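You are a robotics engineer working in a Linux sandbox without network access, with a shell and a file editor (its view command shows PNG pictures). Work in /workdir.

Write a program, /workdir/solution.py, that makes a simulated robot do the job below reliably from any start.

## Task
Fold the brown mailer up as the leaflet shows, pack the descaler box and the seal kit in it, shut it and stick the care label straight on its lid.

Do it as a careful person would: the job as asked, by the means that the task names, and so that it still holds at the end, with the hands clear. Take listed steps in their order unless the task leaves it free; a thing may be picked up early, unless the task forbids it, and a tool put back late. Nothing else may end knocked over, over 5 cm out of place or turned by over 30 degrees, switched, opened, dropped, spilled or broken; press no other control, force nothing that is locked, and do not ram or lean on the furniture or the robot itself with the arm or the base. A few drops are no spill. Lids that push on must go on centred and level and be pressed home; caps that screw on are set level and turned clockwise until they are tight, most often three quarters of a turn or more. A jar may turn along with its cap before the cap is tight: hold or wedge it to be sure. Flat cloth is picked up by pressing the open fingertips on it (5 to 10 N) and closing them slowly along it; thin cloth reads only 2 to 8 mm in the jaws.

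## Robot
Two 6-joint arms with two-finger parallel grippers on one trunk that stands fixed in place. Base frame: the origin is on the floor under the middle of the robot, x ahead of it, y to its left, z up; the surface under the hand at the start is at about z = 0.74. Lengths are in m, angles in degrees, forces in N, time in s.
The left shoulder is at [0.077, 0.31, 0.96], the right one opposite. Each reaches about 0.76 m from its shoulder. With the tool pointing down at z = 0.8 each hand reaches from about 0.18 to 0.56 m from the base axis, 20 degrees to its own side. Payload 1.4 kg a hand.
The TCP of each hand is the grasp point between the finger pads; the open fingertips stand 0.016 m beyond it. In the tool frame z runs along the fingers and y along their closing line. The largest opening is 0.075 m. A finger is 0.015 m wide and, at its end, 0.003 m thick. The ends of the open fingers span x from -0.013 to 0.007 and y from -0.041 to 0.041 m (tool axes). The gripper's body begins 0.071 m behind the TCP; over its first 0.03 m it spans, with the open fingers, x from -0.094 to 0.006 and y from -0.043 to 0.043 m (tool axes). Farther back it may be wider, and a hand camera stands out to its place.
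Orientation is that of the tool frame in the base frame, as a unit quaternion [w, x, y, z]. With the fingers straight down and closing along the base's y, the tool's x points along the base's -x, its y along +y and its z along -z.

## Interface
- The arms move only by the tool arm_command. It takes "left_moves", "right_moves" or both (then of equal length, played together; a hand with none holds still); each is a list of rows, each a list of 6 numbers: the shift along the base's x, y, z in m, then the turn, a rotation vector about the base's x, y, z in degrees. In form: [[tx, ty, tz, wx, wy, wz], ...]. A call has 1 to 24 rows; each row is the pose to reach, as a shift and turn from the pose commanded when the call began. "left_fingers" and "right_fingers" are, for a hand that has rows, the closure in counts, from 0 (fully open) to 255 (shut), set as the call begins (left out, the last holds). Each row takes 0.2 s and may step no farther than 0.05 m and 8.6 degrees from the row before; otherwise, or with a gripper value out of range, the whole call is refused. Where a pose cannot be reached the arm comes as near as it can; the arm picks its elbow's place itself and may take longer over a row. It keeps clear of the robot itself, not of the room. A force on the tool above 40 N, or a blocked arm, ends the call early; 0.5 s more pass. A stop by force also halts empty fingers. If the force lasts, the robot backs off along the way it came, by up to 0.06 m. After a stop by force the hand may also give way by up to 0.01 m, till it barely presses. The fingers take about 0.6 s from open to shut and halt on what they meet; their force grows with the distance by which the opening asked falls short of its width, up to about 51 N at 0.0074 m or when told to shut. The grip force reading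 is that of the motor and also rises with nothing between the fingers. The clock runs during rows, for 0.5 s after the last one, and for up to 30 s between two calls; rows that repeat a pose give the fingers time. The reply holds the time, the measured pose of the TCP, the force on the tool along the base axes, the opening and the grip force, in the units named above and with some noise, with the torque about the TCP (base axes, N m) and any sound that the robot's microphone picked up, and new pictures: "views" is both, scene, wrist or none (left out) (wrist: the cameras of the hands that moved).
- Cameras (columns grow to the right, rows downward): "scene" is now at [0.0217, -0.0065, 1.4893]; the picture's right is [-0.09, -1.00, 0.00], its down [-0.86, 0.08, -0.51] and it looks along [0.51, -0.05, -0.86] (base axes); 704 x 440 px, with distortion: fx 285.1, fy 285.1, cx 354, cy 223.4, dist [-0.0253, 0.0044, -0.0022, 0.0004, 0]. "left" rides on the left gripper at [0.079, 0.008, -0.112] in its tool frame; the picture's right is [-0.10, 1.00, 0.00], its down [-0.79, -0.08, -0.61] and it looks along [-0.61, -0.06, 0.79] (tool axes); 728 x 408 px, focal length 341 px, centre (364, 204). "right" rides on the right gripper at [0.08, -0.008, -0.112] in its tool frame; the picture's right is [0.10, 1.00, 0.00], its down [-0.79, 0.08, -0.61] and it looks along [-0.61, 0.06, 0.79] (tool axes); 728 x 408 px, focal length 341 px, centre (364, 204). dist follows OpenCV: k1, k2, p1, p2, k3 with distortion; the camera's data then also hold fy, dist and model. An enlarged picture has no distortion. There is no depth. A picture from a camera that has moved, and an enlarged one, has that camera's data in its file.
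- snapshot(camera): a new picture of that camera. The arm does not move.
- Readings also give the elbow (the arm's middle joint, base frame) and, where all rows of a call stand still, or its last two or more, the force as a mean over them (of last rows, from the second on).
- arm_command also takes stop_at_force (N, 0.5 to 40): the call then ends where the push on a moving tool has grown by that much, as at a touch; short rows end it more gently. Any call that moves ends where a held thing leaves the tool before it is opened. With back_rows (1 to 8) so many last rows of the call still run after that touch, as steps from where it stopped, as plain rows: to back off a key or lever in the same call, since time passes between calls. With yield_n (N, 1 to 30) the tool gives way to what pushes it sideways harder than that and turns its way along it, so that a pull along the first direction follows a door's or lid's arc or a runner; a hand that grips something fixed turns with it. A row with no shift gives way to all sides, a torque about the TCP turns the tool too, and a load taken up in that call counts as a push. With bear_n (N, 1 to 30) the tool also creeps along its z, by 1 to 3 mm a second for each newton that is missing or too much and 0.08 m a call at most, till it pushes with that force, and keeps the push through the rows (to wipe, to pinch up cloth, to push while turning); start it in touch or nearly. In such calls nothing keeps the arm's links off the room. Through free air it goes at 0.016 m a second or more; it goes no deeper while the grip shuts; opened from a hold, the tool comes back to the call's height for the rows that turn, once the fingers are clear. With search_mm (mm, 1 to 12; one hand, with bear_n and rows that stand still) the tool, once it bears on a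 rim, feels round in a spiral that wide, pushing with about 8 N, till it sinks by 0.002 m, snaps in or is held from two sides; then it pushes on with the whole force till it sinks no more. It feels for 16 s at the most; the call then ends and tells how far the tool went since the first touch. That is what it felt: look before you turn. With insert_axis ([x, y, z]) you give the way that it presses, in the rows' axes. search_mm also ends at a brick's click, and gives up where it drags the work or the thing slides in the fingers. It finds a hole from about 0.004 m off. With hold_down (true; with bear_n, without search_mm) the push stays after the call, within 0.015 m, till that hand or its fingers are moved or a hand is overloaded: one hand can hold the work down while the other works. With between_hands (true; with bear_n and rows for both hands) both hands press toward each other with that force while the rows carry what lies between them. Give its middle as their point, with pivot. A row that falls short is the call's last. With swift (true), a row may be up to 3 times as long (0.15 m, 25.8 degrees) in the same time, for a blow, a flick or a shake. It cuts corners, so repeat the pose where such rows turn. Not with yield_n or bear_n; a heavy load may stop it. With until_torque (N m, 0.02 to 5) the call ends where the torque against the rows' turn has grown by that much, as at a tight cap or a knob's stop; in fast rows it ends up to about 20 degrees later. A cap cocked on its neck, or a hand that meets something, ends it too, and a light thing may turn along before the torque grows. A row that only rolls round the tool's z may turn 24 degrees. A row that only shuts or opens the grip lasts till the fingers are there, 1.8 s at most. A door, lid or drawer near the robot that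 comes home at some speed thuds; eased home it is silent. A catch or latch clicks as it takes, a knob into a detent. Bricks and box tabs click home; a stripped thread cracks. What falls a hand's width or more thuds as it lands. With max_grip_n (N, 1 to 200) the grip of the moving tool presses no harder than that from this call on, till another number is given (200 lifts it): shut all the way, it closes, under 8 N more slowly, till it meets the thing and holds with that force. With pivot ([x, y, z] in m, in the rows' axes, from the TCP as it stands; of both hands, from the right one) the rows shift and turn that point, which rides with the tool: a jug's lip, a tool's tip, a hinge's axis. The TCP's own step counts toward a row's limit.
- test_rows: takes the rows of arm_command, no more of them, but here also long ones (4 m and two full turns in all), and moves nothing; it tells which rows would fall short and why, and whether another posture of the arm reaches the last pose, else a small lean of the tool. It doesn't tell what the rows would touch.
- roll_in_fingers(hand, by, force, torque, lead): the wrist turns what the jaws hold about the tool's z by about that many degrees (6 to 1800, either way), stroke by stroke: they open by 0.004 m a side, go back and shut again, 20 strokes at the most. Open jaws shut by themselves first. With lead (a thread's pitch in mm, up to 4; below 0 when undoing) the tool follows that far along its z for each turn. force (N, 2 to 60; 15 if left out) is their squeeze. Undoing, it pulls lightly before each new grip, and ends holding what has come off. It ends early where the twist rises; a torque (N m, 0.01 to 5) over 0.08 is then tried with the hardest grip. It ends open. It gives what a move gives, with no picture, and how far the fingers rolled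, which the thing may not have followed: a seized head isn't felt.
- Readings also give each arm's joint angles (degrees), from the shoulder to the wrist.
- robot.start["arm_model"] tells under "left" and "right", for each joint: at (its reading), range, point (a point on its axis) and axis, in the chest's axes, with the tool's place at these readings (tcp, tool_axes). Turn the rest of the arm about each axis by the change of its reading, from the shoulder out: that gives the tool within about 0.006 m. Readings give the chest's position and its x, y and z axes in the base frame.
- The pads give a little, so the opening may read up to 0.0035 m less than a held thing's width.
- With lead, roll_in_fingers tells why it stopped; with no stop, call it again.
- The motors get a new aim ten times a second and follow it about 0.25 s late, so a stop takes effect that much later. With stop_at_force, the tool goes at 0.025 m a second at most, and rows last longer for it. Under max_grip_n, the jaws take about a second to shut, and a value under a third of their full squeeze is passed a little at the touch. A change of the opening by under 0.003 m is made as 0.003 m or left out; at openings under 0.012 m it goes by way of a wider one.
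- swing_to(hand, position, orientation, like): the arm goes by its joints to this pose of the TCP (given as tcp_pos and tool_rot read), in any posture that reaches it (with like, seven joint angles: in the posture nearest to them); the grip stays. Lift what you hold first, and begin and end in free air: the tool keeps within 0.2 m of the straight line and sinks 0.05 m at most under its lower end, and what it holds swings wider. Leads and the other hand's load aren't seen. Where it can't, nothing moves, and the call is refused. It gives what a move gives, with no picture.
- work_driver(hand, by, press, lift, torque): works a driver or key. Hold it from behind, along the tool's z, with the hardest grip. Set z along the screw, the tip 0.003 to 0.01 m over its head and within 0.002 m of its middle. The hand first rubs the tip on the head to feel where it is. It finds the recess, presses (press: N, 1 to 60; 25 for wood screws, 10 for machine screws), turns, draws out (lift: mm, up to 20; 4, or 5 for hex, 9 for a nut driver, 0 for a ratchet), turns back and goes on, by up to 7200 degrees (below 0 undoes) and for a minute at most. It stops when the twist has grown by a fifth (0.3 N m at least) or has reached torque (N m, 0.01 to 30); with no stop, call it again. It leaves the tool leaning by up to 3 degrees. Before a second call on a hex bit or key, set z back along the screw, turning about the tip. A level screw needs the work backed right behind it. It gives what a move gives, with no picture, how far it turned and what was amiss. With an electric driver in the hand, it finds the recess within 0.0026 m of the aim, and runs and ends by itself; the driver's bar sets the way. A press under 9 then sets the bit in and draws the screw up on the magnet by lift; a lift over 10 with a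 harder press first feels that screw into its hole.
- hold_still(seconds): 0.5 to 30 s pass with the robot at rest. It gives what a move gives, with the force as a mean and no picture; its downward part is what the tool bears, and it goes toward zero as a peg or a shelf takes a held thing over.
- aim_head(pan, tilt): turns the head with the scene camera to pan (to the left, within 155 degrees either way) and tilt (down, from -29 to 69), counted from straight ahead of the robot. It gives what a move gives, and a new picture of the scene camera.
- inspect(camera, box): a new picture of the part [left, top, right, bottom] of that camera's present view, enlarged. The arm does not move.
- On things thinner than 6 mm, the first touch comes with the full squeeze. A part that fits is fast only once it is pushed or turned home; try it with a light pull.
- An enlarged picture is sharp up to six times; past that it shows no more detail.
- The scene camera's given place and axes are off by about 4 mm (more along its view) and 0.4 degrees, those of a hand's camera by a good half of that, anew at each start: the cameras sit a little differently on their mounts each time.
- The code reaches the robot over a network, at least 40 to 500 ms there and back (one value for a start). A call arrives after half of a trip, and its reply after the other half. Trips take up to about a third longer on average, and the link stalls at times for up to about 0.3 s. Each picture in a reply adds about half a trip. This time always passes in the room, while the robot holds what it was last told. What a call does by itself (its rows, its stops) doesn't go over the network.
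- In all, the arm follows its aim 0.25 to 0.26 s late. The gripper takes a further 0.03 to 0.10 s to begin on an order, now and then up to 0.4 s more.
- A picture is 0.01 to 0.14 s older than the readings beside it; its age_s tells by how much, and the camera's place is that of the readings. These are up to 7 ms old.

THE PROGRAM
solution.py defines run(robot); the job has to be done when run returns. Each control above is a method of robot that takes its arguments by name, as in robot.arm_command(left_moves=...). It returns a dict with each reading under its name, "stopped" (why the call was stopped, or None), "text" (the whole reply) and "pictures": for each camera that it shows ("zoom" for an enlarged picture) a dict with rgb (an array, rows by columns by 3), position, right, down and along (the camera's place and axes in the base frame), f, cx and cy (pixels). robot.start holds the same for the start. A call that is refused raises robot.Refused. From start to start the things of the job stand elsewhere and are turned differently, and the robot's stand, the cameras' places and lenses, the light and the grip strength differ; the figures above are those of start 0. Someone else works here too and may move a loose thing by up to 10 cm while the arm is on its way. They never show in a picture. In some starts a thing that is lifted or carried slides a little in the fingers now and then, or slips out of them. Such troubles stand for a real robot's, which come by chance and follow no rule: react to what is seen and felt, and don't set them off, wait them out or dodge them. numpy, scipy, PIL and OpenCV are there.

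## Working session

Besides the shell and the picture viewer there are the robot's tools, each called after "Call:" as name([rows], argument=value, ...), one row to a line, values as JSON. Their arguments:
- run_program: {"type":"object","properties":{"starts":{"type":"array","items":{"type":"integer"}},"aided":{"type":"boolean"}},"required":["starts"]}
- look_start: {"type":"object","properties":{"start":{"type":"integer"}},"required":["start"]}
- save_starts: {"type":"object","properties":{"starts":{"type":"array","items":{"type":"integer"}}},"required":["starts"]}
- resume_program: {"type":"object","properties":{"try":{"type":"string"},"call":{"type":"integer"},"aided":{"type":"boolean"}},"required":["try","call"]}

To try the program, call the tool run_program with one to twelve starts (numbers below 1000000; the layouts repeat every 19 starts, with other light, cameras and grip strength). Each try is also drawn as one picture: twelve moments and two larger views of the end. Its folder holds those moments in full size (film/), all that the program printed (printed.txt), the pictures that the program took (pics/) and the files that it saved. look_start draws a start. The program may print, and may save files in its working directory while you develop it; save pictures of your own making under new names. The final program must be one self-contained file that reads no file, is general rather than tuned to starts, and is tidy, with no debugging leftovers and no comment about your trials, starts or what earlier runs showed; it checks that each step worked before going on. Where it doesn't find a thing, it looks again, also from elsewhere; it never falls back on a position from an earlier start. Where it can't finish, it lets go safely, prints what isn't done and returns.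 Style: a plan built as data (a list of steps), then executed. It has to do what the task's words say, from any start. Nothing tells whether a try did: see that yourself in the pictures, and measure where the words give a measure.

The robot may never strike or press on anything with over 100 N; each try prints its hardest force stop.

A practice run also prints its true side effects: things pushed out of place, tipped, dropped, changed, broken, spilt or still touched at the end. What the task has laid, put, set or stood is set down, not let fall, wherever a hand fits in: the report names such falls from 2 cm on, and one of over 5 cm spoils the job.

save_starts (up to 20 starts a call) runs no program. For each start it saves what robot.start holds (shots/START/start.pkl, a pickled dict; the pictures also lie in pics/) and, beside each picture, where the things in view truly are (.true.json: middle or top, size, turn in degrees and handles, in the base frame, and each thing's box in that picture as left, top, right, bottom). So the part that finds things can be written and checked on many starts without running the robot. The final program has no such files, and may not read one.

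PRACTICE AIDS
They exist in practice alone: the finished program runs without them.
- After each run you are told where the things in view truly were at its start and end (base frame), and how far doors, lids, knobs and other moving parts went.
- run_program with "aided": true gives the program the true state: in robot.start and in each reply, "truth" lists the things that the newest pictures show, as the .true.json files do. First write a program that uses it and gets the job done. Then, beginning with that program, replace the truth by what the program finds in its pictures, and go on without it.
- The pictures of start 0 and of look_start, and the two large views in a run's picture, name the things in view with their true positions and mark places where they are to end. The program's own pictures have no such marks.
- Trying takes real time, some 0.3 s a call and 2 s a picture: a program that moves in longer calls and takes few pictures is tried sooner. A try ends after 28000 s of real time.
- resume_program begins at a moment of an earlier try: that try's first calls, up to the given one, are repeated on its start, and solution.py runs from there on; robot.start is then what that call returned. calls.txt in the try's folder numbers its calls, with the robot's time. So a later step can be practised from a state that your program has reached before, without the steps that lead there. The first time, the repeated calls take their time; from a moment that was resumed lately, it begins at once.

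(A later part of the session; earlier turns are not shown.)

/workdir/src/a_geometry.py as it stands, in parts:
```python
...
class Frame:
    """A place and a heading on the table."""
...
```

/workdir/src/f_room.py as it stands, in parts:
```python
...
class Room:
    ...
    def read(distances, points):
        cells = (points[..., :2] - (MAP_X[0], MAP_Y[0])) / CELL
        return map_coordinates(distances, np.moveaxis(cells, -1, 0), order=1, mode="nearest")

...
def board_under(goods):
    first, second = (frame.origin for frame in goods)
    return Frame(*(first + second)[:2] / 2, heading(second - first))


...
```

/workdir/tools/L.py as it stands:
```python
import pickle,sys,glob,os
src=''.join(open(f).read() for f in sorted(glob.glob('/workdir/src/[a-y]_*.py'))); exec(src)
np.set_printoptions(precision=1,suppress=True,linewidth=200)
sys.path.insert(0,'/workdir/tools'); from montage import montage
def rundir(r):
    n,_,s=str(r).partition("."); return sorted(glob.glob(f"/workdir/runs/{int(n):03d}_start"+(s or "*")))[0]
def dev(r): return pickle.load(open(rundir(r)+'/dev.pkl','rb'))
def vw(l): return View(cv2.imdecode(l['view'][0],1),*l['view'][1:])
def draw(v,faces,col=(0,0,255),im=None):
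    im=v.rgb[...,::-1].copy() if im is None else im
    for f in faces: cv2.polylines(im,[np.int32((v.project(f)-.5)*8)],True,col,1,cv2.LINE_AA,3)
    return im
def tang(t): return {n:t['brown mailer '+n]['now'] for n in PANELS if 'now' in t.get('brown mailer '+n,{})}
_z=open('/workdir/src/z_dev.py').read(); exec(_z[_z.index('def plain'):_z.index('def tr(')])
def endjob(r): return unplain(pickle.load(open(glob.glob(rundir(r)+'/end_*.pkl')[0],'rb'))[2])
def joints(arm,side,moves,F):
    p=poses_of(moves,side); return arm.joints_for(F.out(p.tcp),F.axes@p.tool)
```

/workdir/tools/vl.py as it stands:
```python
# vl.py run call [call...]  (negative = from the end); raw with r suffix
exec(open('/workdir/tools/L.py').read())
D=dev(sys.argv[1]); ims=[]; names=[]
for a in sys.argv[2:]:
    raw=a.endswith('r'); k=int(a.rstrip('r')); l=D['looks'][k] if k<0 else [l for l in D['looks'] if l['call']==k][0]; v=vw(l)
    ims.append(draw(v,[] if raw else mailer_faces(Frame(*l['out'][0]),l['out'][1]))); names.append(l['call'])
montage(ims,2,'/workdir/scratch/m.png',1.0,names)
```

```bash
cd /workdir; python3 tools/lg.py 92.10 486 530; echo; python3 tools/lg.py 92.10 464 484; echo; python3 tools/lg.py 92.10 196 245; cat src/f_room.py
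```

```text
#487 @[401. -70. 0.] -88.0 t0
#490 l[-20 -17 -1]e[ 0 0 -4]w0 @[401. -69. 0.] -87.0 t0
#492 r[215 -13 81]e[1 2 1]w0 
#493 r[202 -8 36]e[-11 7 24]w0 
#494 r[190 -4 22]e[-7 11 18]w0 
#495 r[167 -14 63]e[-2 1 3]w0 @[401. -70. 0.] -87.0 t0
#496 r[ 69 -5 104]e[-1 -1 -1]w0 
#497 r[ 93 -5 101]e[ 0 -1 -1]w48 
#498 r[65 -6 37]e[ 2 -2 -2]w48 
#499 r[66 -5 26]e[-1 -1 -1]w32 
#500 r[71 -4 15]e[0 0 0]w24 
#501 r[80 -4 15]e[ 1 0 -3]w1 rfe=90 rbe=90
#502 r[80 -4 15]e[ 1 0 -3]w1 
#504 
#506 
#508 
#510 r[79 -6 18]e[ 1 -2 0]w1 @[400. -69. 3.] -88.0 t1
#512 fw=88 rfe=92 rbe=92 @[398. -68. 0.] -89.0 t0
#514 @[400. -68. 1.] -89.0 t0
#515 r[80 -7 17]e[ 2 -3 -1]w1 @[400. -69. 2.] -89.0 t0
#517 fw=91 bw=91 @[399. -70. 0.] -90.0 t0
#519 @[403. -70. 7.] -90.0 t0
#520 r[79 -5 17]e[ 1 -1 -1]w2 @[404. -70. 11.] -90.0 t0
#523 lid=-3 @[393. -74. 0.] -91.0 t0
#526 @[402. -71. 5.] -90.0 t1
#527 r[79 -5 12]e[ 0 -1 -2]w26 @[401. -70. 0.] -91.0 t0
#528 r[190 -21 114]e[ 0 -1 -1]w26 @[401. -70. 0.] -90.0 t0
#529 r[190 -20 115]e[0 0 0]w34 
#530 r[212 -20 171]e[-1 0 0]w34 

#466 r[ 21 -18 2]e[ 0 -1 -1]w0 @[401. -70. 0.] -87.0 t0
#468 l[-214 -14 81]e[0 1 1]w0 @[402. -70. 0.] -87.0 t0
#469 l[-215 -16 11]e[-1 -1 -1]w0 
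#470 l[-199 -15 3]e[-1 0 -1]w0 
#471 l[-169 -16 60]e[ 1 -1 0]w0 low=20 lwt=20 liw=14
#472 l[-70 -5 105]e[-1 -1 0]w0 low=86 lwt=16 liw=10
#473 l[-94 -4 102]e[-1 0 -1]w48 low=89
#474 l[-63 -2 41]e[1 2 2]w48 low=90 lwt=100 liw=19
#475 l[-66 -1 32]e[1 3 5]w32 lfe=94 liw=36
#476 l[-70 0 20]e[1 4 5]w24 lwt=102 liw=54
#477 l[-78 -1 21]e[1 4 3]w6 lfe=89 lbe=89 lwt=71 liw=110 @[403. -70. 0.] -88.0 t0
#478 l[-77 -1 21]e[1 3 3]w6 
#480 lwt=94 liw=86
#482 @[402. -70. 0.] -88.0 t0
#483 l[-81 -4 10]e[-2 0 -4]w26 @[402. -69. 0.] -88.0 t0
#484 l[-190 -21 114]e[ 0 -1 -1]w26 

#197 @[352. -62. 0.] -80.0 t0
#200 l[-50 15 -3]e[-5 0 -6]w0 
#201 l[-50 14 -4]e[-5 -1 -7]w0 
#203 r[174 -15 16]e[ 2 0 -1]w75 
#204 r[167 -16 2]e[ 0 -1 0]w75 
#205 r[166 -15 2]e[1 0 0]w75 
#206 r[157 -15 27]e[ 0 0 -1]w75 rwt=13 riw=13
#207 r[167 -17 1]e[ 2 -2 -1]w75 rwt=1 riw=1
#208 r[142 -18 44]e[-3 -3 1]w75 rwt=16 riw=33
#209 r[175 -15 9]e[ 3 0 -1]w75 rwt=3 riw=14
#210 r[173 -15 81]e[1 0 1]w75 
#211 r[190 -21 116]e[ 0 -1 1]w75 
#213 r[190 -20 115]e[0 0 0]w75 
#214 r[ 50 -78 18]e[ 0 -2 1]w75 
#215 r[ 50 -70 2]e[0 0 0]w75 
#216 r[ 50 -69 2]e[0 0 0]w75 @[352. -62. 0.] -79.0 t0
#217 r[ 47 -42 33]e[-3 19 6]w75 @[353. -62. 0.] -79.0 t0
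#218 r[ 53 -70 2]e[ 3 -1 0]w75 
#219 r[ 48 -33 47]e[-2 16 5]w75 
#220 r[ 50 -76 10]e[0 0 0]w75 
#221 r[ 51 -76 80]e[1 0 0]w75 
#222 r[190 -21 115]e[ 0 -1 0]w75 
#224 r[190 -21 116]e[0 0 1]w75 
#225 r[ 50 -77 17]e[0 0 0]w75 
#226 r[ 50 -70 2]e[0 1 0]w75 
#227 r[ 51 -69 2]e[1 0 0]w75 @[354. -62. 0.] -78.0 t0
#228 r[ 45 -42 34]e[-5 19 7]w75 
#229 r[ 52 -70 2]e[ 2 -1 0]w75 
#230 r[ 48 -33 46]e[-2 16 3]w75 fw=2 @[355. -62. 0.] -78.0 t0
#231 r[ 50 -76 10]e[0 0 0]w75 
#232 r[ 50 -75 81]e[0 1 1]w75 
#233 r[191 -21 114]e[ 1 -1 -1]w75 @[355. -63. 0.] -78.0 t0
#235 r[189 -20 115]e[-1 0 0]w75 
#236 r[ 50 -77 16]e[ 0 -1 0]w75 
#237 r[ 50 -70 2]e[0 0 0]w75 
#238 r[ 50 -69 2]e[0 0 0]w75 
#239 r[ 46 -43 34]e[-4 18 6]w75 @[356. -63. 0.] -78.0 t0
#240 r[ 52 -71 2]e[ 2 -2 0]w75 
#241 r[ 48 -33 48]e[-2 17 5]w75 
#242 r[ 50 -75 9]e[ 0 0 -1]w75 
#243 r[ 50 -76 81]e[0 0 1]w75 
#244 r[191 -20 115]e[1 0 0]w75 
# ---------------------------------------------------------------- room to work

MAP_X, MAP_Y, CELL = np.arange(100, 900, 4), np.arange(-700, 700, 4), 4
TRUNK_FRONT, TRUNK_TOP = 172, 105
GRIPPER = FINGERTIP + vec(*[(x, way * half, -back) for way in (1, -1) for x, half, back in (
    (0, 3, 0), (-20, 6, 16), (-45, 14, 46), (-75, 21, 64), (7, 23, 71), (-94, 43, 80), (-45, 43, 87), (7, 43, 87),
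    (-94, 43, 117), (7, 43, 117), (58, 25, 107), (100, 25, 107), (100, 25, 150))])
BLANK_RIM = np.vstack([edge_blends([BLANK], 9)[0] @ BLANK, BLANK])
LID_UP_RIM = BLANK_RIM[BLANK_RIM[:, 1] < 50]
TRAY_RIM = grid(np.linspace(-81, 81, 7), [-47, 47], [0])
Poses = namedtuple("Poses", "tcp tool point")
Stage = namedtuple("Stage", "rim poses")


def signed_distance(mask):
    """Distance to a region of the map, below zero inside it."""
    return CELL * (distance_transform_edt(~mask) - distance_transform_edt(mask))


def strain(margins):
    """Grows steeply as margins, in mm, run out."""
    margins = np.asarray(margins)
    return np.where(margins > 0, np.exp(-np.abs(margins) / 8), 1 - margins / 4).sum()


def poses_of(moves, side):
    """The waypoints of one hand in these moves."""
    ways = [way for each in moves for way in each.ways.get(side, []) if isinstance(way, Way)]
    at, tool, _, point = map(np.array, zip(*(for_hand(way, side) for way in ways)))
    return Poses(at - apply(tool, point), tool, point)


class Room:
    """Where the table ends and where things stand on it."""

    def __init__(self, view, table, mailer, goods, label):
        seen, cells = hues(view, table), grid(MAP_X, MAP_Y, [0])

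        def on_map(mask):
            return np.uint8(view.sample(np.float32(mask), view.project(cells)) > .5).reshape(len(MAP_X), len(MAP_Y))

        def near(frame, half_length, half_width):
            return (np.abs(frame.into(cells)[:, :2]) < (half_length, half_width)).all(1).reshape(bare.shape)

        bare = on_map(bare_table(seen))
        top = np.maximum.accumulate(outline(bare, 500)) > 0
        self.to_edge = signed_distance(~top)
        things = (self.to_edge > 8) & (bare == 0) & (cv2.dilate(on_map(cover(view, mailer)), np.ones((3, 3))) == 0)
        things = cv2.morphologyEx(np.uint8(things), cv2.MORPH_OPEN, np.ones((3, 3))) > 0
        if label:
            things |= near(label, LABEL.length / 2, LABEL.width / 2)
        low = np.any([near(frame, 70, 60) for frame in goods] + [np.zeros_like(things)], 0)
        self.to_board, self.to_tall_things = signed_distance(things & low), signed_distance(things & ~low)
        self.board_shift = np.zeros(3)

    def with_board_shifted(self, shift):
        room = copy(self)
        room.board_shift = shift
        return room

    @staticmethod
    def read(distances, points):
        cells = (points[..., :2] - (MAP_X[0], MAP_Y[0])) / CELL
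        return map_coordinates(distances, np.moveaxis(cells, -1, 0), order=1, mode="nearest")

    def to_things(self, points):
        return np.minimum(self.read(self.to_tall_things, points), self.read(self.to_board, points - self.board_shift))

    def on_table(self, points):
        return self.read(self.to_edge, points) > 3

    def hand_margins(self, arm, poses, frame):
        """What these poses leave to the joints' limits, the trunk, low things and tall things."""
        tcp, tool = frame.out(poses.tcp), frame.axes @ poses.tool
        joints = arm.joints_for(tcp, tool)
        # The robot keeps clear of its trunk by where it reads the hand to be.
        body, read_body = (at[:, None] + GRIPPER @ axes.transpose(0, 2, 1) for at, axes in ((tcp, tool), arm.forward(joints)))
        read_body = np.where(np.isnan(read_body), body, read_body)
        body[:, :2] += apply(tool, poses.point - FINGERTIP)[:, None]
        height = body[..., 2]
        return vec(arm.margin(joints).min(),
                   np.maximum(read_body[..., 0] - TRUNK_FRONT, read_body[..., 2] - TRUNK_TOP).min(),
                   np.maximum(self.to_things(body) - 6, height - 30).min(),
                   np.maximum(self.read(self.to_tall_things, body) - 8, height - 80).min())

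    def front_overhang(self, frame):
        """How far the front wall's edge stands out over the table's, where it is lifted."""
        return -self.read(self.to_edge, frame.out([FRONT_FLAP.pad(0, 0).at]))[0]

    def mailer_margins(self, rim, frame):
        overhang = self.front_overhang(frame)
        return vec(self.to_things(frame.out(rim)).min() - 8,
                   self.read(self.to_edge, frame.out(vec((-205, -25, 0), (205, -25, 0), (-80, -46, 0), (80, -46, 0)))).min(),
                   max(-overhang - 6, overhang - 8))

    def hand_strain(self, arms, moves, frame, reaching_for_a_thing=False):
        sides = {side for each in moves for side in each.ways}
        return sum(strain(self.hand_margins(arms[side], poses_of(moves, side), frame)[:2 if reaching_for_a_thing else 4])
                   for side in sides)

    def work_strain(self, arms, stages, frame):
        """The strain of the next stage of the work, and a little of the later ones', for which the mailer can be moved again."""
        strains = [strain(self.mailer_margins(rim, frame)) + sum(strain(self.hand_margins(arms[side], poses[side], frame)) for side in HAND)
                   for rim, poses in stages]
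        return strains[0] + np.log1p(strains[1:]).sum() / 2

    def work_place(self, arms, stages, now):
        """Where the mailer should lie for these stages of the work, and the strain that is left there."""
        def score(pose):
            return -self.work_strain(arms, stages, Frame(*pose)) - now.gap_to(Frame(*pose)) / 500

        seeds = sorted(grid([345, 375, 405], np.arange(-120, 81, 40), [-100, -90, -80]), key=score)[-3:]
        place = Frame(*max((climb(score, seed, (2, 3, 1)) for seed in [now.pose, *seeds]), key=lambda found: found[1])[0])
        return place, self.work_strain(arms, stages, place)

    def edge_to_shove(self, arms, board, blank, stages):
        """The board's edge to push on where the board lies on the blank or crowds these stages of the work, else None."""
        def strain_after(edge):
            shift = -SHOVE * edge.axes @ X
            rim = board.out(grid(np.linspace(-.5, .5, 5) * BOARD.length, np.linspace(-.5, .5, 3) * BOARD.width, [0])) + shift
            return (self.with_board_shifted(shift).work_place(arms, stages, blank)[1] + self.best_shove(arms, edge)[0]
                    + strain([self.read(self.to_tall_things, rim).min(), self.read(self.to_edge, rim).min()]))

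        ways = sorted(ways_off_blank(board, blank), key=lambda way: way[1])
        if ways[0][1] > 9:
            return ways[0][0]
        now = self.work_place(arms, stages, blank)[1]
        strains = {edge: strain_after(edge) for edge, distance in ways if distance < SHOVE and now > 1.8}
        return min((edge for edge in strains if strains[edge] < now - .8), key=strains.get, default=None)

    def best_shove(self, arms, edge):
        return min(((self.hand_strain(arms, moves, edge, True), moves) for moves in map(shove_board, (0, 8, -12))), key=lambda each: each[0])

    def slide_path(self, rim, start, goal):
        """Poses close together along which the mailer slides past the things on the table."""
        first, last = (frame.shifted(*BLANK_MIDDLE[:2]).pose for frame in (start, goal))
        shares, knots = np.linspace(0, 1, 25), np.linspace(0, 1, 5)

        def along(vias, end):
            return np.column_stack([np.interp(shares, knots, column) for column in np.vstack([first, vias.reshape(3, 3), end]).T])

        def score(vias, end):
            poses = along(vias, end)
            rims = poses[:, None] * (1, 1, 0) + (rim - BLANK_MIDDLE) @ turn(Z, poses[:, 2]).transpose(0, 2, 1)
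            strains = [strain([things, edge - 70]) for things, edge in
                       zip(self.to_things(rims).min(1), self.read(self.to_edge, poses))]
            steps = np.linalg.norm(np.diff(poses, axis=0) * (1, 1, 2), axis=1)
            return -steps @ (1 + np.convolve(strains, (1, 1), "valid")) - steps @ steps / 20

        turning = wrap(last[2] - first[2])
        ends = [vec(*last[:2], first[2] + each) for each in (turning, turning - 360 * np.sign(turning)) if abs(each) < 260]
        vias, _, end = max(((*climb(lambda vias: score(vias, end), np.linspace(first, end, 5)[1:4].ravel(), (3, 3, 2) * 3), end)
                            for end in ends), key=lambda found: found[1])
        return [Frame(*pose).shifted(*-BLANK_MIDDLE[:2]) for pose in along(vias, end)]

    def best_stroke(self, arms, path, flat):
        """The way of dragging the mailer along a path that leaves the hands the most room."""
        def stroke_strain(spots, leans):
            tracks = np.array([frame.out(spots) for frame in path])
            margins = [(tracks[:, 1, 1] - tracks[:, 0, 1]).min() - 150, self.read(self.to_edge, tracks).min() - 10]
            moves = dragging(path, spots, leans, tilt)
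            hands = [self.hand_margins(arms[side], poses_of(moves, side), AHEAD) for side in HAND]
            return strain(np.concatenate([margins, *hands])) - sum(leans) / 500 - np.ptp(tracks[len(path) // 2, :, 1]) / 1000

        pairs = ((110, 0), (-110, 0)), ((0, -70), (0, 160)), ((110, -10), (-50, 140)), ((-110, -10), (50, 140))
        pairs, tilt = (pairs, 10) if flat else ([((126, 0), (-126, 0))], 30)
        choices = [(vec((*pair[way], 2.5), (*pair[1 - way], 2.5)), leans) for pair in pairs for way in (0, 1)
                   for leans in ((0, 0), (0, -22), (-22, 0), (-22, -22))]
        return dragging(path, *min(choices, key=lambda choice: stroke_strain(*choice)), tilt)

    def label_grip_and_place(self, arms, label, now):
        """The grip on the label and the place of the shut mailer that leave the hands the most room."""
        def peel_strain(grip):
            moves = grip.approach(FEEDER.height * Z) + grip.peel(FEEDER.height * Z)
            return self.hand_strain(arms, moves, label, True) + grip.slope / 40 + abs(grip.swing) / 200

        def best_place(grip):
            moves = grip.lay(LABEL_ON_LID) + press_label(LEFT, LABEL_ON_LID)
            poses = {side: poses_of(moves, side) for side in HAND}

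            def score(pose):
                goal = Frame(*pose)
                rim = goal.out(TRAY_RIM)
                margins = [self.hand_margins(arms[side], poses[side], goal) for side in HAND]
                margins.append([self.to_things(rim).min() - 10, self.read(self.to_edge, rim).min() - 10])
                return -strain(np.concatenate(margins)) - self.hand_strain(arms, carrying(now, goal), now) - now.gap_to(goal) / 500

            pose, top = climb(score, now.pose + (25, 0, 20), (4, 4, 2))
            return top - peel_strain(grip), grip, Frame(*pose)

        grips = sorted((LabelGrip(swing, slope) for swing in (-15, 0, 15, 30, 45) for slope in (35, 40, 46)), key=peel_strain)
        return max(map(best_place, grips[:4]), key=lambda found: found[0])[1:]


def board_under(goods):
    first, second = (frame.origin for frame in goods)
    return Frame(*(first + second)[:2] / 2, heading(second - first))


def ways_off_blank(board, blank):
    """Yields each edge of the board, and how far the board has to be pushed by it to be clear of the blank."""
    for quarter, (length, width) in enumerate([BOARD[:2], BOARD[1::-1]] * 2):
        edge = board.shifted(0, 0, 90 * quarter).shifted(length / 2, 0)
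        rim = edge.into(blank.out(BLANK_RIM))
        yield edge, 7 - rim[np.abs(rim[:, 1]) < width / 2 + 3, 0].min(initial=7)


def dragging(path, spots, leans, tilt):
    """Both hands press on spots of the blank and drag it along a path; in the frame AHEAD."""
    stages = {}
    for side, spot, lean in zip(HAND, spots, leans):
        tool = aim(0, tilt, lean)
        track = np.array([AHEAD.into(frame.out(spot)) for frame in path]) * (side, 1, 1)
        track += (track - track[0]) * (.05 + 3 / max(np.linalg.norm(track[-1] - track[0]), 6))
        steps = np.gradient(track, axis=0)
        pulls = 2.5 * steps / max(np.linalg.norm(steps, axis=1).mean(), 10 / len(track)) - 3 * Z
        stages[side] = ([Way(track[0] + 90 * Z, tool)], [Way(track[0] + 6 * Z, tool)], [Way(track[0], tool), Way(track[0], tool, -3 * Z)],
                        [Way(at, tool, pull) for at, pull in zip(track, pulls)] + [Way(track[-1], tool, -Z), 30],
                        [Way(track[-1] + (60, 0, 110), aim(0, 22, lean))])
    return [Move({side: stages[side][k] for side in HAND}, 0, step) for k, step in enumerate((25, 25, 3, 8, 25))]
```

```bash
cd /workdir; python3 tools/vl.py 92.10 491 509r 535 223r; ls runs/092_start10 runs/092_start10/film
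```

```text
runs/092_start10:
calls.txt
dev.pkl
end_577.pkl
film
film.png
pics
printed.txt
s00_5.pkl
s01_10.pkl
s02_34.pkl
s03_50.pkl
s04_138.pkl
s05_179.pkl
s06_181.pkl
s07_195.pkl
s08_212.pkl
s09_291.pkl
s10_301.pkl
s11_348.pkl
s12_359.pkl
s13_368.pkl
s14_402.pkl
s15_416.pkl
s16_426.pkl
s17_433.pkl
s18_449.pkl
s19_456.pkl
s20_461.pkl
s21_485.pkl
solution.py

runs/092_start10/film:
00_0s.png
01_35s.png
02_88s.png
03_135s.png
04_191s.png
05_305s.png
06_426s.png
07_664s.png
08_783s.png
09_920s.png
10_1134s.png
11_1314s.png
```

View /workdir/scratch/m.png

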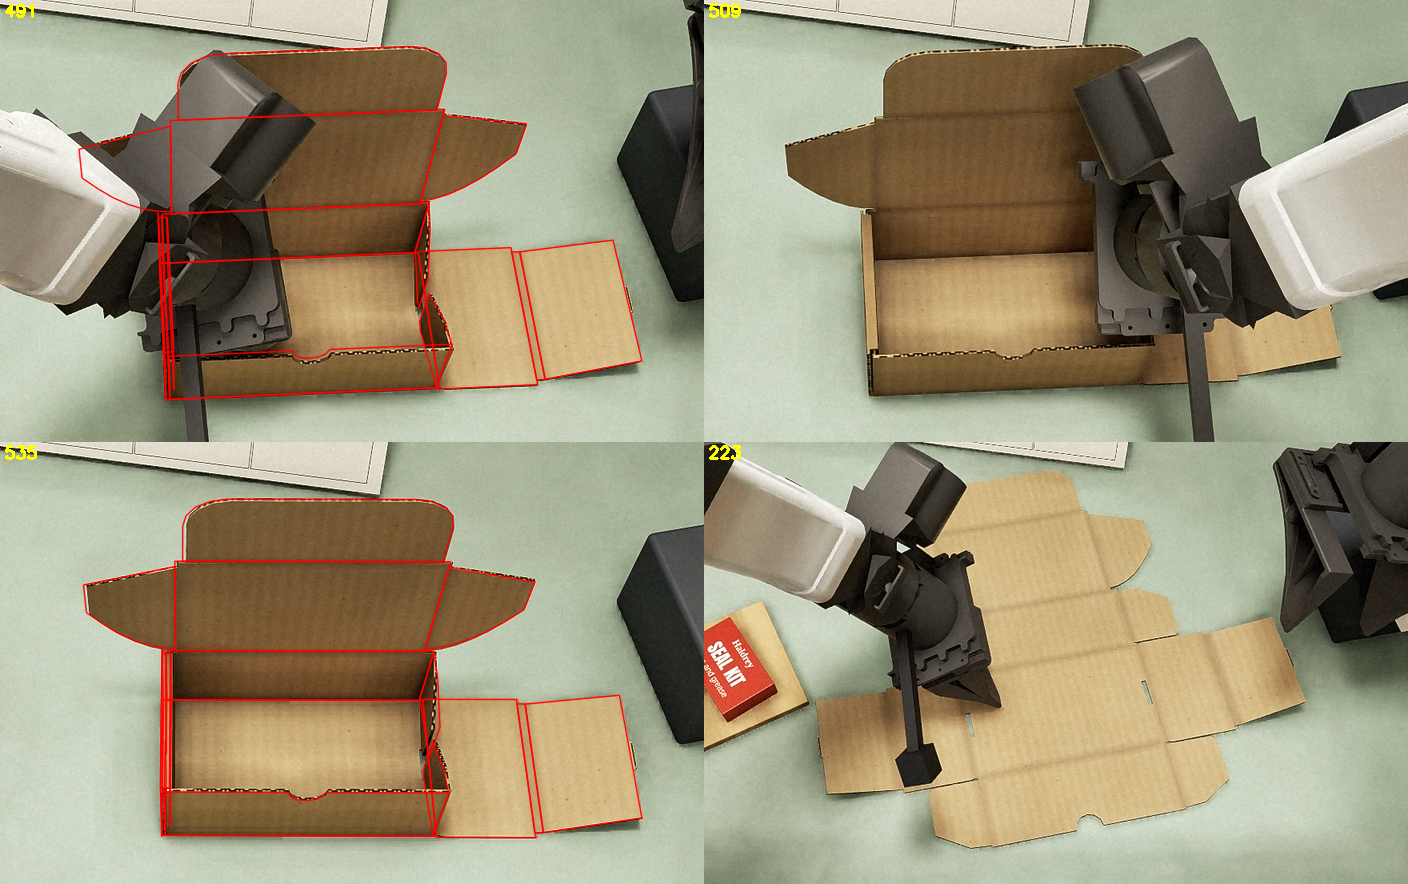

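View /workdir/runs/092_start10/film.png

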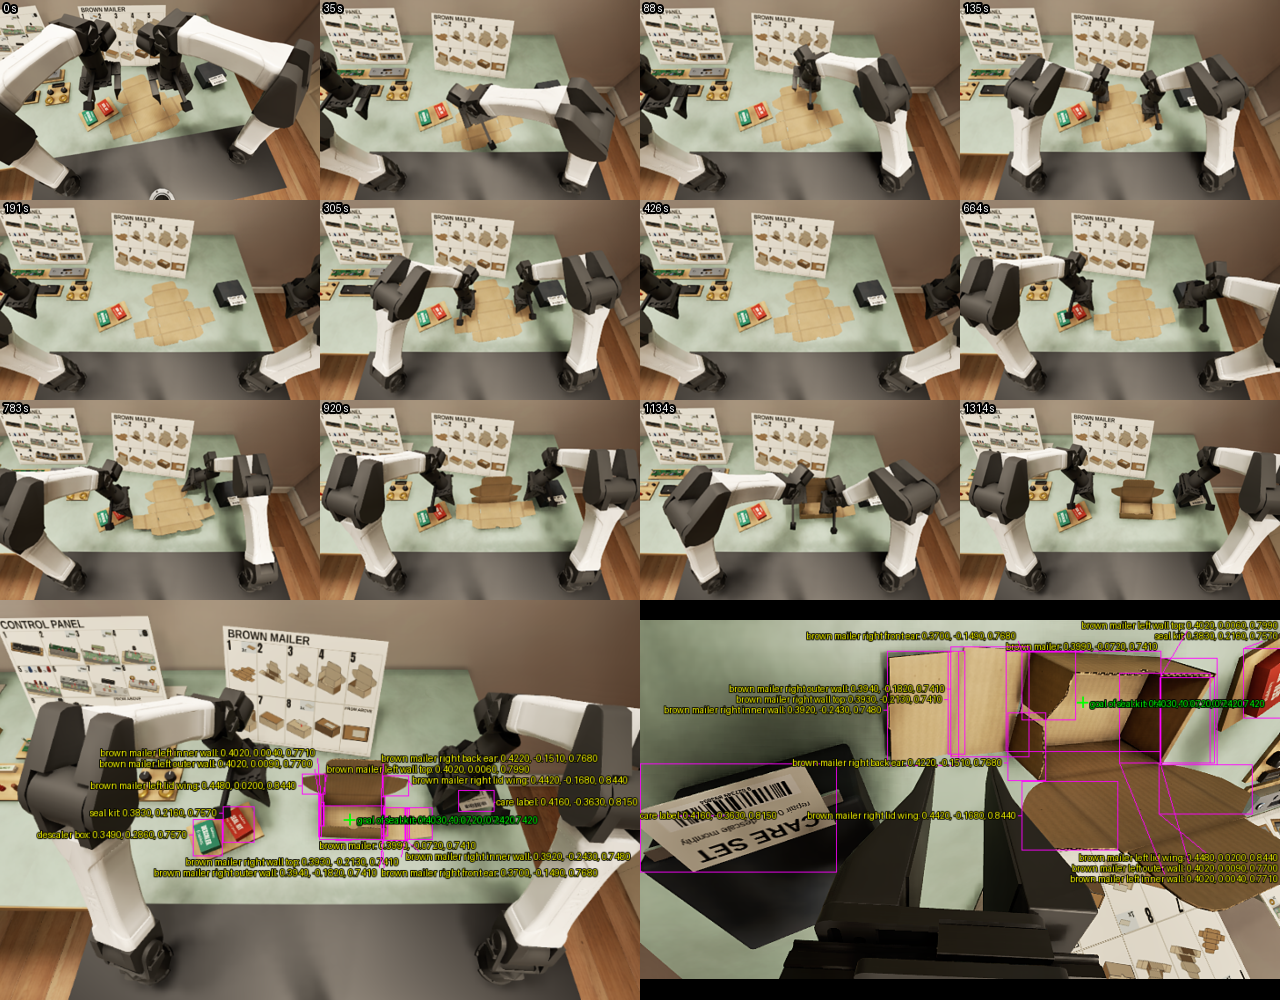

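```bash
cd /workdir; grep -v "^$" runs/092_start10/printed.txt | cut -c1-200 | head -32; python3 tools/lg.py 92.10 34 50; cat scratch/t_10.py; cat scratch/t_stage.py
```

```text
[0] find the blank  #5 [317.9  -9.5 -74.8] e[-1.1 -4.5  0.2] s0.98 
[1] true up the scene camera  #10 [319.4  -6.7 -74.9] e[ 0.4 -1.7  0.1] s0.95 
[2] measure the arms roughly cal 5.4>0.0 cal 7.6>0.5 cal 0.9>0.6 cal 2.4>0.8  #22 [319.4  -6.6 -74.9] e[ 0.4 -1.6  0.1] s0.96 
 cal 11.8>0.1 cal 6.1>0.2 cal 1.2>0.1 cal 1.4>0.2  #34 [319.4  -6.7 -74.9] e[ 0.4 -1.7  0.1] s0.95 
[3] clear the board out of the way  goal [405. -68. -90.] [  4. 175. 111.] [33. 28. 13. -6.] [33. 60. -0. 23.] 4.29 now 27.14
  goal [385. -52. -92.] [ 21. 152.  90.] [67.  7. 27.  2.] [45. 45. 13. 38.] 1.53 now 26.74
  goal [373. -55. -90.] [  8. 143.  79.] [66.  2. 25.  3.] [67. 29.  8. 55.] 2.29 now 26.97
  edge_to_shove [406.8 162.8 -64.5]
  #50 [319.5  -6.6 -74.9] e[ 0.5 -1.6  0.1] s0.96 
[4] slide the blank to where both hands reach it  goal [355. -62. -86.] [  4. 120.  65.] [23. 57. 27. 15.] [ 73.   5.   3. 162.] 3.75 now 12.27
  #59 [336.9 -60.1 -75.1] e[-0.1 -2.1 -0.1] s0.97 
  #60 [336.9 -60.1 -75.1] e[-0.1 -2.1 -0.1] s0.95 
  #69 [335.8 -66.1 -75.9] e[ 0.8 -2.1  0.1] s0.95 
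  #70 [335.8 -66.1 -75.9] e[ 0.8 -2.1  0.1] s0.95 
  #79 [337.  -65.6 -76.5] e[ 0.  -1.6 -0.5] s0.96 
  #80 [337.  -65.6 -76.5] e[-0.  -1.6 -0.5] s0.96 
  #84 [337.  -65.5 -76.5] e[-0.  -1.5 -0.5] s0.95 
  goal [359. -62. -83.] [  3. 120.  72.] [14. 60. 30. 18.] [ 68.   4.   8. 161.] 3.79 now 12.39
  #93 [343.9 -64.5 -77.4] e[-0.1 -1.5 -0.4] s0.95 
  #94 [343.9 -64.4 -77.5] e[-0.1 -1.4 -0.5] s0.96 
  #103 [347.7 -63.7 -77.9] e[ 0.7 -1.7  0.1] s0.95 
  #112 [349.8 -63.5 -78.7] e[-0.2 -1.5  0.3] s0.96 
  #121 [350.8 -63.4 -79.1] e[-0.2 -1.4 -0.1] s0.97 
  #125 [350.9 -63.3 -79.1] e[-0.1 -1.3 -0.1] s0.95 
  goal [359. -62. -83.] [  2. 120.  72.] [14. 60. 30. 18.] [ 68.   4.   8. 161.] 3.82 now 7.06
  #134 [352.  -63.1 -79.6] e[-0.  -2.1  0.4] s0.95 
  #138 [351.9 -63.  -79.6] e[-0.1 -2.   0.4] s0.96 
[5] measure the arms cal 0.8>0.4 cal 0.6>0.3 cal 1.1>0.8 cal 1.2>0.9 cal 2.2>1.1 cal 2.7>1.6 cal 1.6>0.5 cal 1.1>0.8  #158 [351.9 -63.  -79.6] e[-0.1 -2.   0.4] s0.96 
 cal 0.7>0.3 cal 1.6>0.7 cal 0.6>0.4 cal 1.2>0.7 cal 2.5>1.3 cal 1.5>0.9 cal 0.8>0.4 cal 1.2>1.1  #179 [351.9 -63.  -79.6] e[-0.1 -2.   0.4] s0.96 
[6] bring the hands to the blank
[7] pry up the left side flap  #185 [352.  -63.  -79.6] e[-0.  -2.   0.4] s0.89 
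  #195 [351.8 -63.3 -79.6] e[-0.2 -1.3 -0.6] s0.90 liw=12/5
#35 r[ 39 131 90]e[-1 1 0]w75 @[319. -5. 0.] -75.0 t0
#36 r[ 39 132 90]e[-1 2 0]w0 
#38 r[ 41 128 0]e[ 1 -2 -2]w0 
#39 l[-123 132 91]e[2 1 0]w75 
#40 l[-123 133 91]e[2 1 0]w75 
#41 l[-126 130 11]e[ 0 -1 0]w75 
#42 l[-167 124 7]e[-1 0 0]w75 
#43 l[-162 124 111]e[0 0 0]w75 
#45 r[ 40 129 110]e[ 0 -1 0]w0 
#46 r[ 40 129 110]e[ 0 -1 0]w0 
#47 r[ 433 -169 190]e[-1 -1 0]w0 
#48 l[-473 79 191]e[0 2 1]w75 
exec(open('/workdir/tools/L.py').read())
d,m=pickle.load(open('/workdir/scratch/rooms19.pkl','rb'))[int(sys.argv[1])]; F=Frame(*m['frame']); G=[Frame(*g) for g in m['goods']]
arms=unplain(pickle.load(open(glob.glob(d+'/s02_*.pkl')[0],'rb'))[2]).rig.arms
R=Room(vw(m),m['table'],mailer_faces(F,{}),G,Frame(*m['label'])); e=R.edge_to_shove(arms,board_under(G),F,STAGES[1:2]); R=R.with_board_shifted(-SHOVE*e.axes@X) if e else R
F,l=R.work_place(arms,STAGES[1:2],F); print(e and e.pose,F.pose,l,R.mailer_margins(LID_UP_RIM,F))
for st in WALLING:
  for s in HAND:
    p=poses_of(st.moves,s); M=np.array([R.hand_margins(arms[s],Poses(*(x[i:i+1] for x in p)),F) for i in range(len(p.tcp))])
    for c,k in enumerate(('joint','trunk','low','tall')):
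        if M[:,c].min()<8: print(st.task,HAND[s][0],k,{i:int(v) for i,v in enumerate(M[:,c]) if v<8})
exec(open('/workdir/tools/L.py').read())
import time
rooms=pickle.load(open('/workdir/scratch/rooms19.pkl','rb'))
for s in map(int,sys.argv[1:]):
    d,m=rooms[s]; v=vw(m); F=Frame(*m['frame']); G=[Frame(*g) for g in m['goods']]
    try: arms=unplain(pickle.load(open(glob.glob(d+'/s02_*.pkl')[0],'rb'))[2]).rig.arms
    except Exception as e: print(s,'no arms',e); continue
    R=Room(v,m['table'],mailer_faces(F,{}),G,m['label'] is not None and Frame(*m['label'])); t0=time.time()
    e=R.edge_to_shove(arms,board_under(G),F,STAGES[1:2]); o=f'{s} shove {e and e.pose} {e and round(R.best_shove(arms,e)[0],2)} {time.time()-t0:.0f}s'
    if e: R=R.with_board_shifted(-SHOVE*e.axes@X)
    for k in range(3):
        g,least=R.work_place(arms,STAGES[k:],F); now=R.work_strain(arms,STAGES[k:],F); stay=now<1.2*least+.4
        if not stay: F=g
        mm=np.concatenate([R.mailer_margins(STAGES[k].rim,F)]+[R.hand_margins(arms[q],STAGES[k].poses[q],F) for q in HAND])
        o+=f" | {'stay' if stay else F.pose.round()} min {mm.min():.0f}@{mm.argmin()} {R.work_strain(arms,STAGES[k:k+1],F):.1f}"
    print(o,'nudge',[int(R.hand_margins(arms[q],poses_of(nudge_goods(q),q),F)[:2].min()) for q in HAND],f'{time.time()-t0:.0f}s')
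```

View /workdir/runs/092_start10/film/02_88s.png

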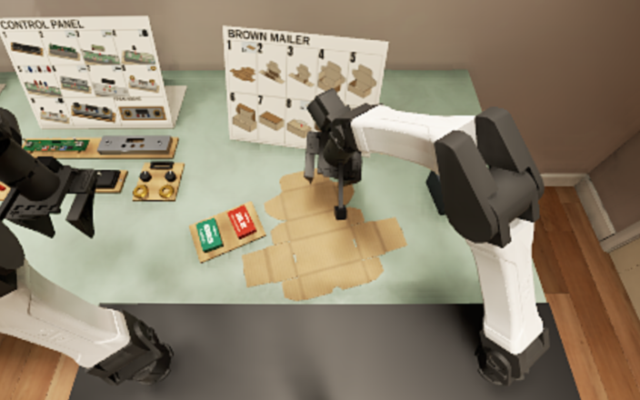

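```bash
cd /workdir; cat > scratch/t_b.py <<'E'
exec(open('/workdir/tools/L.py').read())
D=dev(sys.argv[1]); last={}
for n,step,name,k,r,meas,goal in D['log']:
    if n>int(sys.argv[2]): break
    for t in r.get('truth') or []:
        if t['name'] in('care set board','seal kit','descaler box','label feeder'):
            key=(tuple(t['centre']),t['yaw'],t.get('tilt'))
            if last.get(t['name'])!=key: print(n,t['name'],key); last[t['name']]=key
for m in D['rooms']: print(m['goods'], board_under([Frame(*g) for g in m['goods']]).pose)
E
python3 scratch/t_b.py 92.10 60; python3 tools/vl.py 92.10 34r 50r
```

```text
1 descaler box ((0.353, 0.281, 0.757), -157.0, 0)
1 seal kit ((0.389, 0.205, 0.757), -152.0, 0)
1 care set board ((0.371, 0.243, 0.744), -154.0, 0)
1 label feeder ((0.475, -0.352, 0.777), -79.0, 0)
42 descaler box ((0.349, 0.286, 0.757), -156.0, 0)
42 seal kit ((0.383, 0.216, 0.757), -145.0, 0)
42 care set board ((0.368, 0.249, 0.744), -153.0, 0)
[array([350.5, 276.1,  24.3]), array([386.7, 200.5,  28.4])] [368.6 238.3 -64.4]
[array([352.1, 277.2,  24.4]), array([388.1, 201.9,  28.2])] [370.1 239.5 -64.5]
[array([348.6, 282.2,  25.6]), array([382.5, 212.1,  35.3])] [365.6 247.1 -64.2]
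[array([348.6, 282.1,  25.5]), array([382.4, 212. ,  35.3])] [365.5 247.1 -64.2]
[array([348.6, 282.2,  25.6]), array([382.4, 212. ,  35.3])] [365.5 247.1 -64.3]
[array([348.7, 282.1,  25.6]), array([382.3, 212. ,  35.3])] [365.5 247.1 -64.4]
```

View /workdir/scratch/m.png

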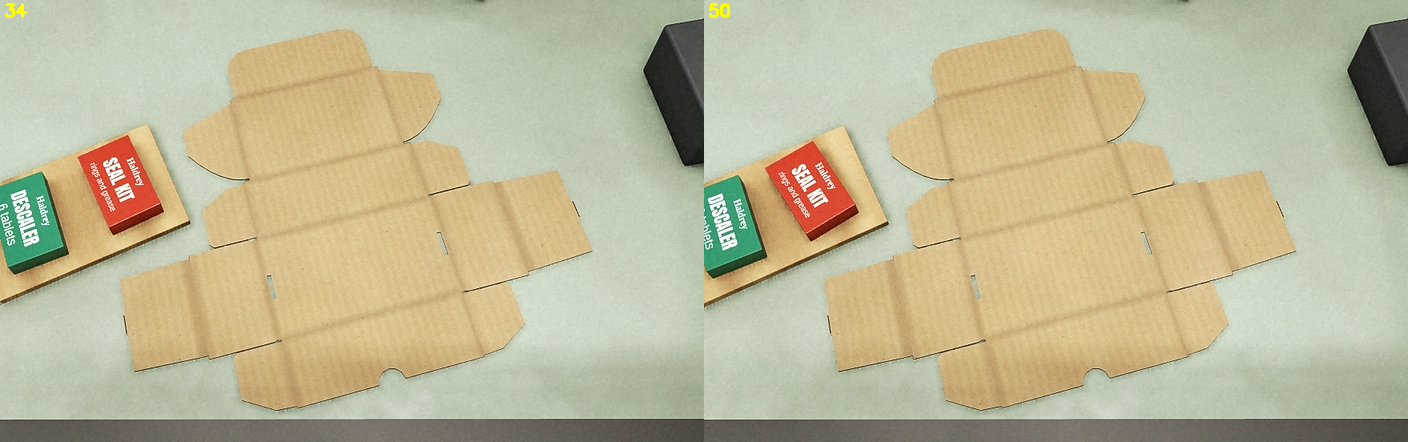

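```bash
cd /workdir; grep -v "^$" runs/092_start12/printed.txt | cut -c1-200 | tail -32; python3 - <<'E'
exec(open('/workdir/tools/L.py').read())
D=dev('92.12'); print([l['call'] for l in D['looks']][-16:])
E
```

```text
  goal [399. -86. -90.] [94. 29. 25.] [48. 15. 55. 31.] [ 18.  54.  21. 130.] 0.55 now 0.59
[15] fold up the front wall  #204 [399.  -85.3 -90.7] e[-1.  -0.3  0.3] s0.84 
  #215 [403.9 -86.5 -88.8] e[-1.1  0.5  0.2] s0.92 fw=91/91 rfe=-13/-13 lfe=-13/-13
[16] fold in the right back ear  #218 [403.9 -86.5 -88.8] e[-1.1  0.5  0.2] s0.95 
  #221 [403.8 -86.5 -88.8] e[-1.2  0.5  0.2] s0.92 
  #231 [403.8 -86.7 -88.8] e[-1.2  0.3  0.2] s0.92 bw=78/77 rbe=97/96
[17] fold in the right front ear  #238 [403.6 -86.8 -88.8] e[-1.4  0.2  0.2] s0.92 fw=77/77 rfe=98/96
[18] fold in the left back ear  #241 [403.9 -86.9 -88.9] e[-1.1  0.1  0.1] s0.94 
  #244 [403.9 -87.1 -88.9] e[-1.1 -0.1  0.1] s0.91 
  #254 [403.9 -87.  -88.9] e[-1.1  0.   0.1] s0.92 bw=73/73 lbe=98/97
[19] fold in the left front ear  #261 [403.7 -87.  -88.9] e[-1.3  0.   0.1] s0.93 fw=86/86 lfe=98/96
[20] set the back wall upright  #266 [403.7 -87.  -89. ] e[-1.3  0.   0. ] s0.92 bw=87/87 lid=1/0
[21] roll the left side wall  #269 [403.7 -86.6 -89. ] e[-1.3  0.4  0. ] s0.96 
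  #272 [403.8 -86.6 -89. ] e[-1.2  0.4 -0. ] s0.40 rfe=79/96 rlw=61/-8
   ! 285 heard: click
  #290 [404.8 -84.6 -89.5] e[-1.2  1.4 -0.5] s0.24 rfe=76/96 rlw=58/-8
[22] roll the right side wall  #293 [403.8 -85.  -89.7] e[-1.2  2.   0.3] s0.78 rfe=73/96 rlw=63/-8
  #296 [403.5 -86.1 -89.3] e[-1.5  0.9  0.7] s0.07 rfe=74/96 rlw=63/-8
  #298 [403.7 -86.2 -89.3] e[-1.3  0.8  0.7] s0.08 rfe=74/96 rlw=63/-8
  #300 [403.8 -86.4 -89.2] e[-1.2  0.6  0.8] s0.09 rfe=73/96 rlw=63/-8
  #302 [403.8 -86.3 -89.3] e[-1.2  0.7  0.7] s0.07 rfe=73/96 rlw=63/-8
Trying again to roll the right side wall, as the mailer is not to be seen.
  #312 [400.2 -82.8 -88.7] e[-0.8  1.2  0.3] s0.80 rfe=73/96 rlw=67/-8
  goal [400.2 -85.8 -89.7] [94. 30. 23.] [45. 16. 55. 30.] [ 19.  55.  20. 129.] 0.55 now 0.59
  #317 [400.1 -84.1 -88.1] e[-0.9 -0.1  0.9] s0.09 rfe=73/96 rlw=78/-8
  #319 [400.3 -84.2 -88.2] e[-0.7  0.8  0.8] s0.19 rfe=73/96 rlw=109/-8
  #321 [400.3 -84.3 -88.1] e[-1.7  0.7  0.9] s0.08 rfe=71/96 rlw=72/-8
  #323 [400.3 -84.4 -88.1] e[-1.7  0.6  0.9] s0.14 rfe=71/96 rlw=90/-8
MOVED
  #196 brown mailer [  1. -51.   0.] near 117 in make room for folding the walls
========================================================================================================================================================================================================
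 TROUBLE in [22] roll the right side wall: the mailer is not to be seen calls 324 real 604 sim 770.5 clicks 1 retries ['303 roll the right side wall'] box [402. -85. -89.] seal [-265.  192.   17.] y-7
[254, 261, 266, 269, 272, 290, 293, 296, 298, 300, 302, 312, 317, 319, 321, 323]
```

```bash
cd /workdir; python3 tools/vl.py 92.12 272 293 296 312
```

```text
(no output)
```

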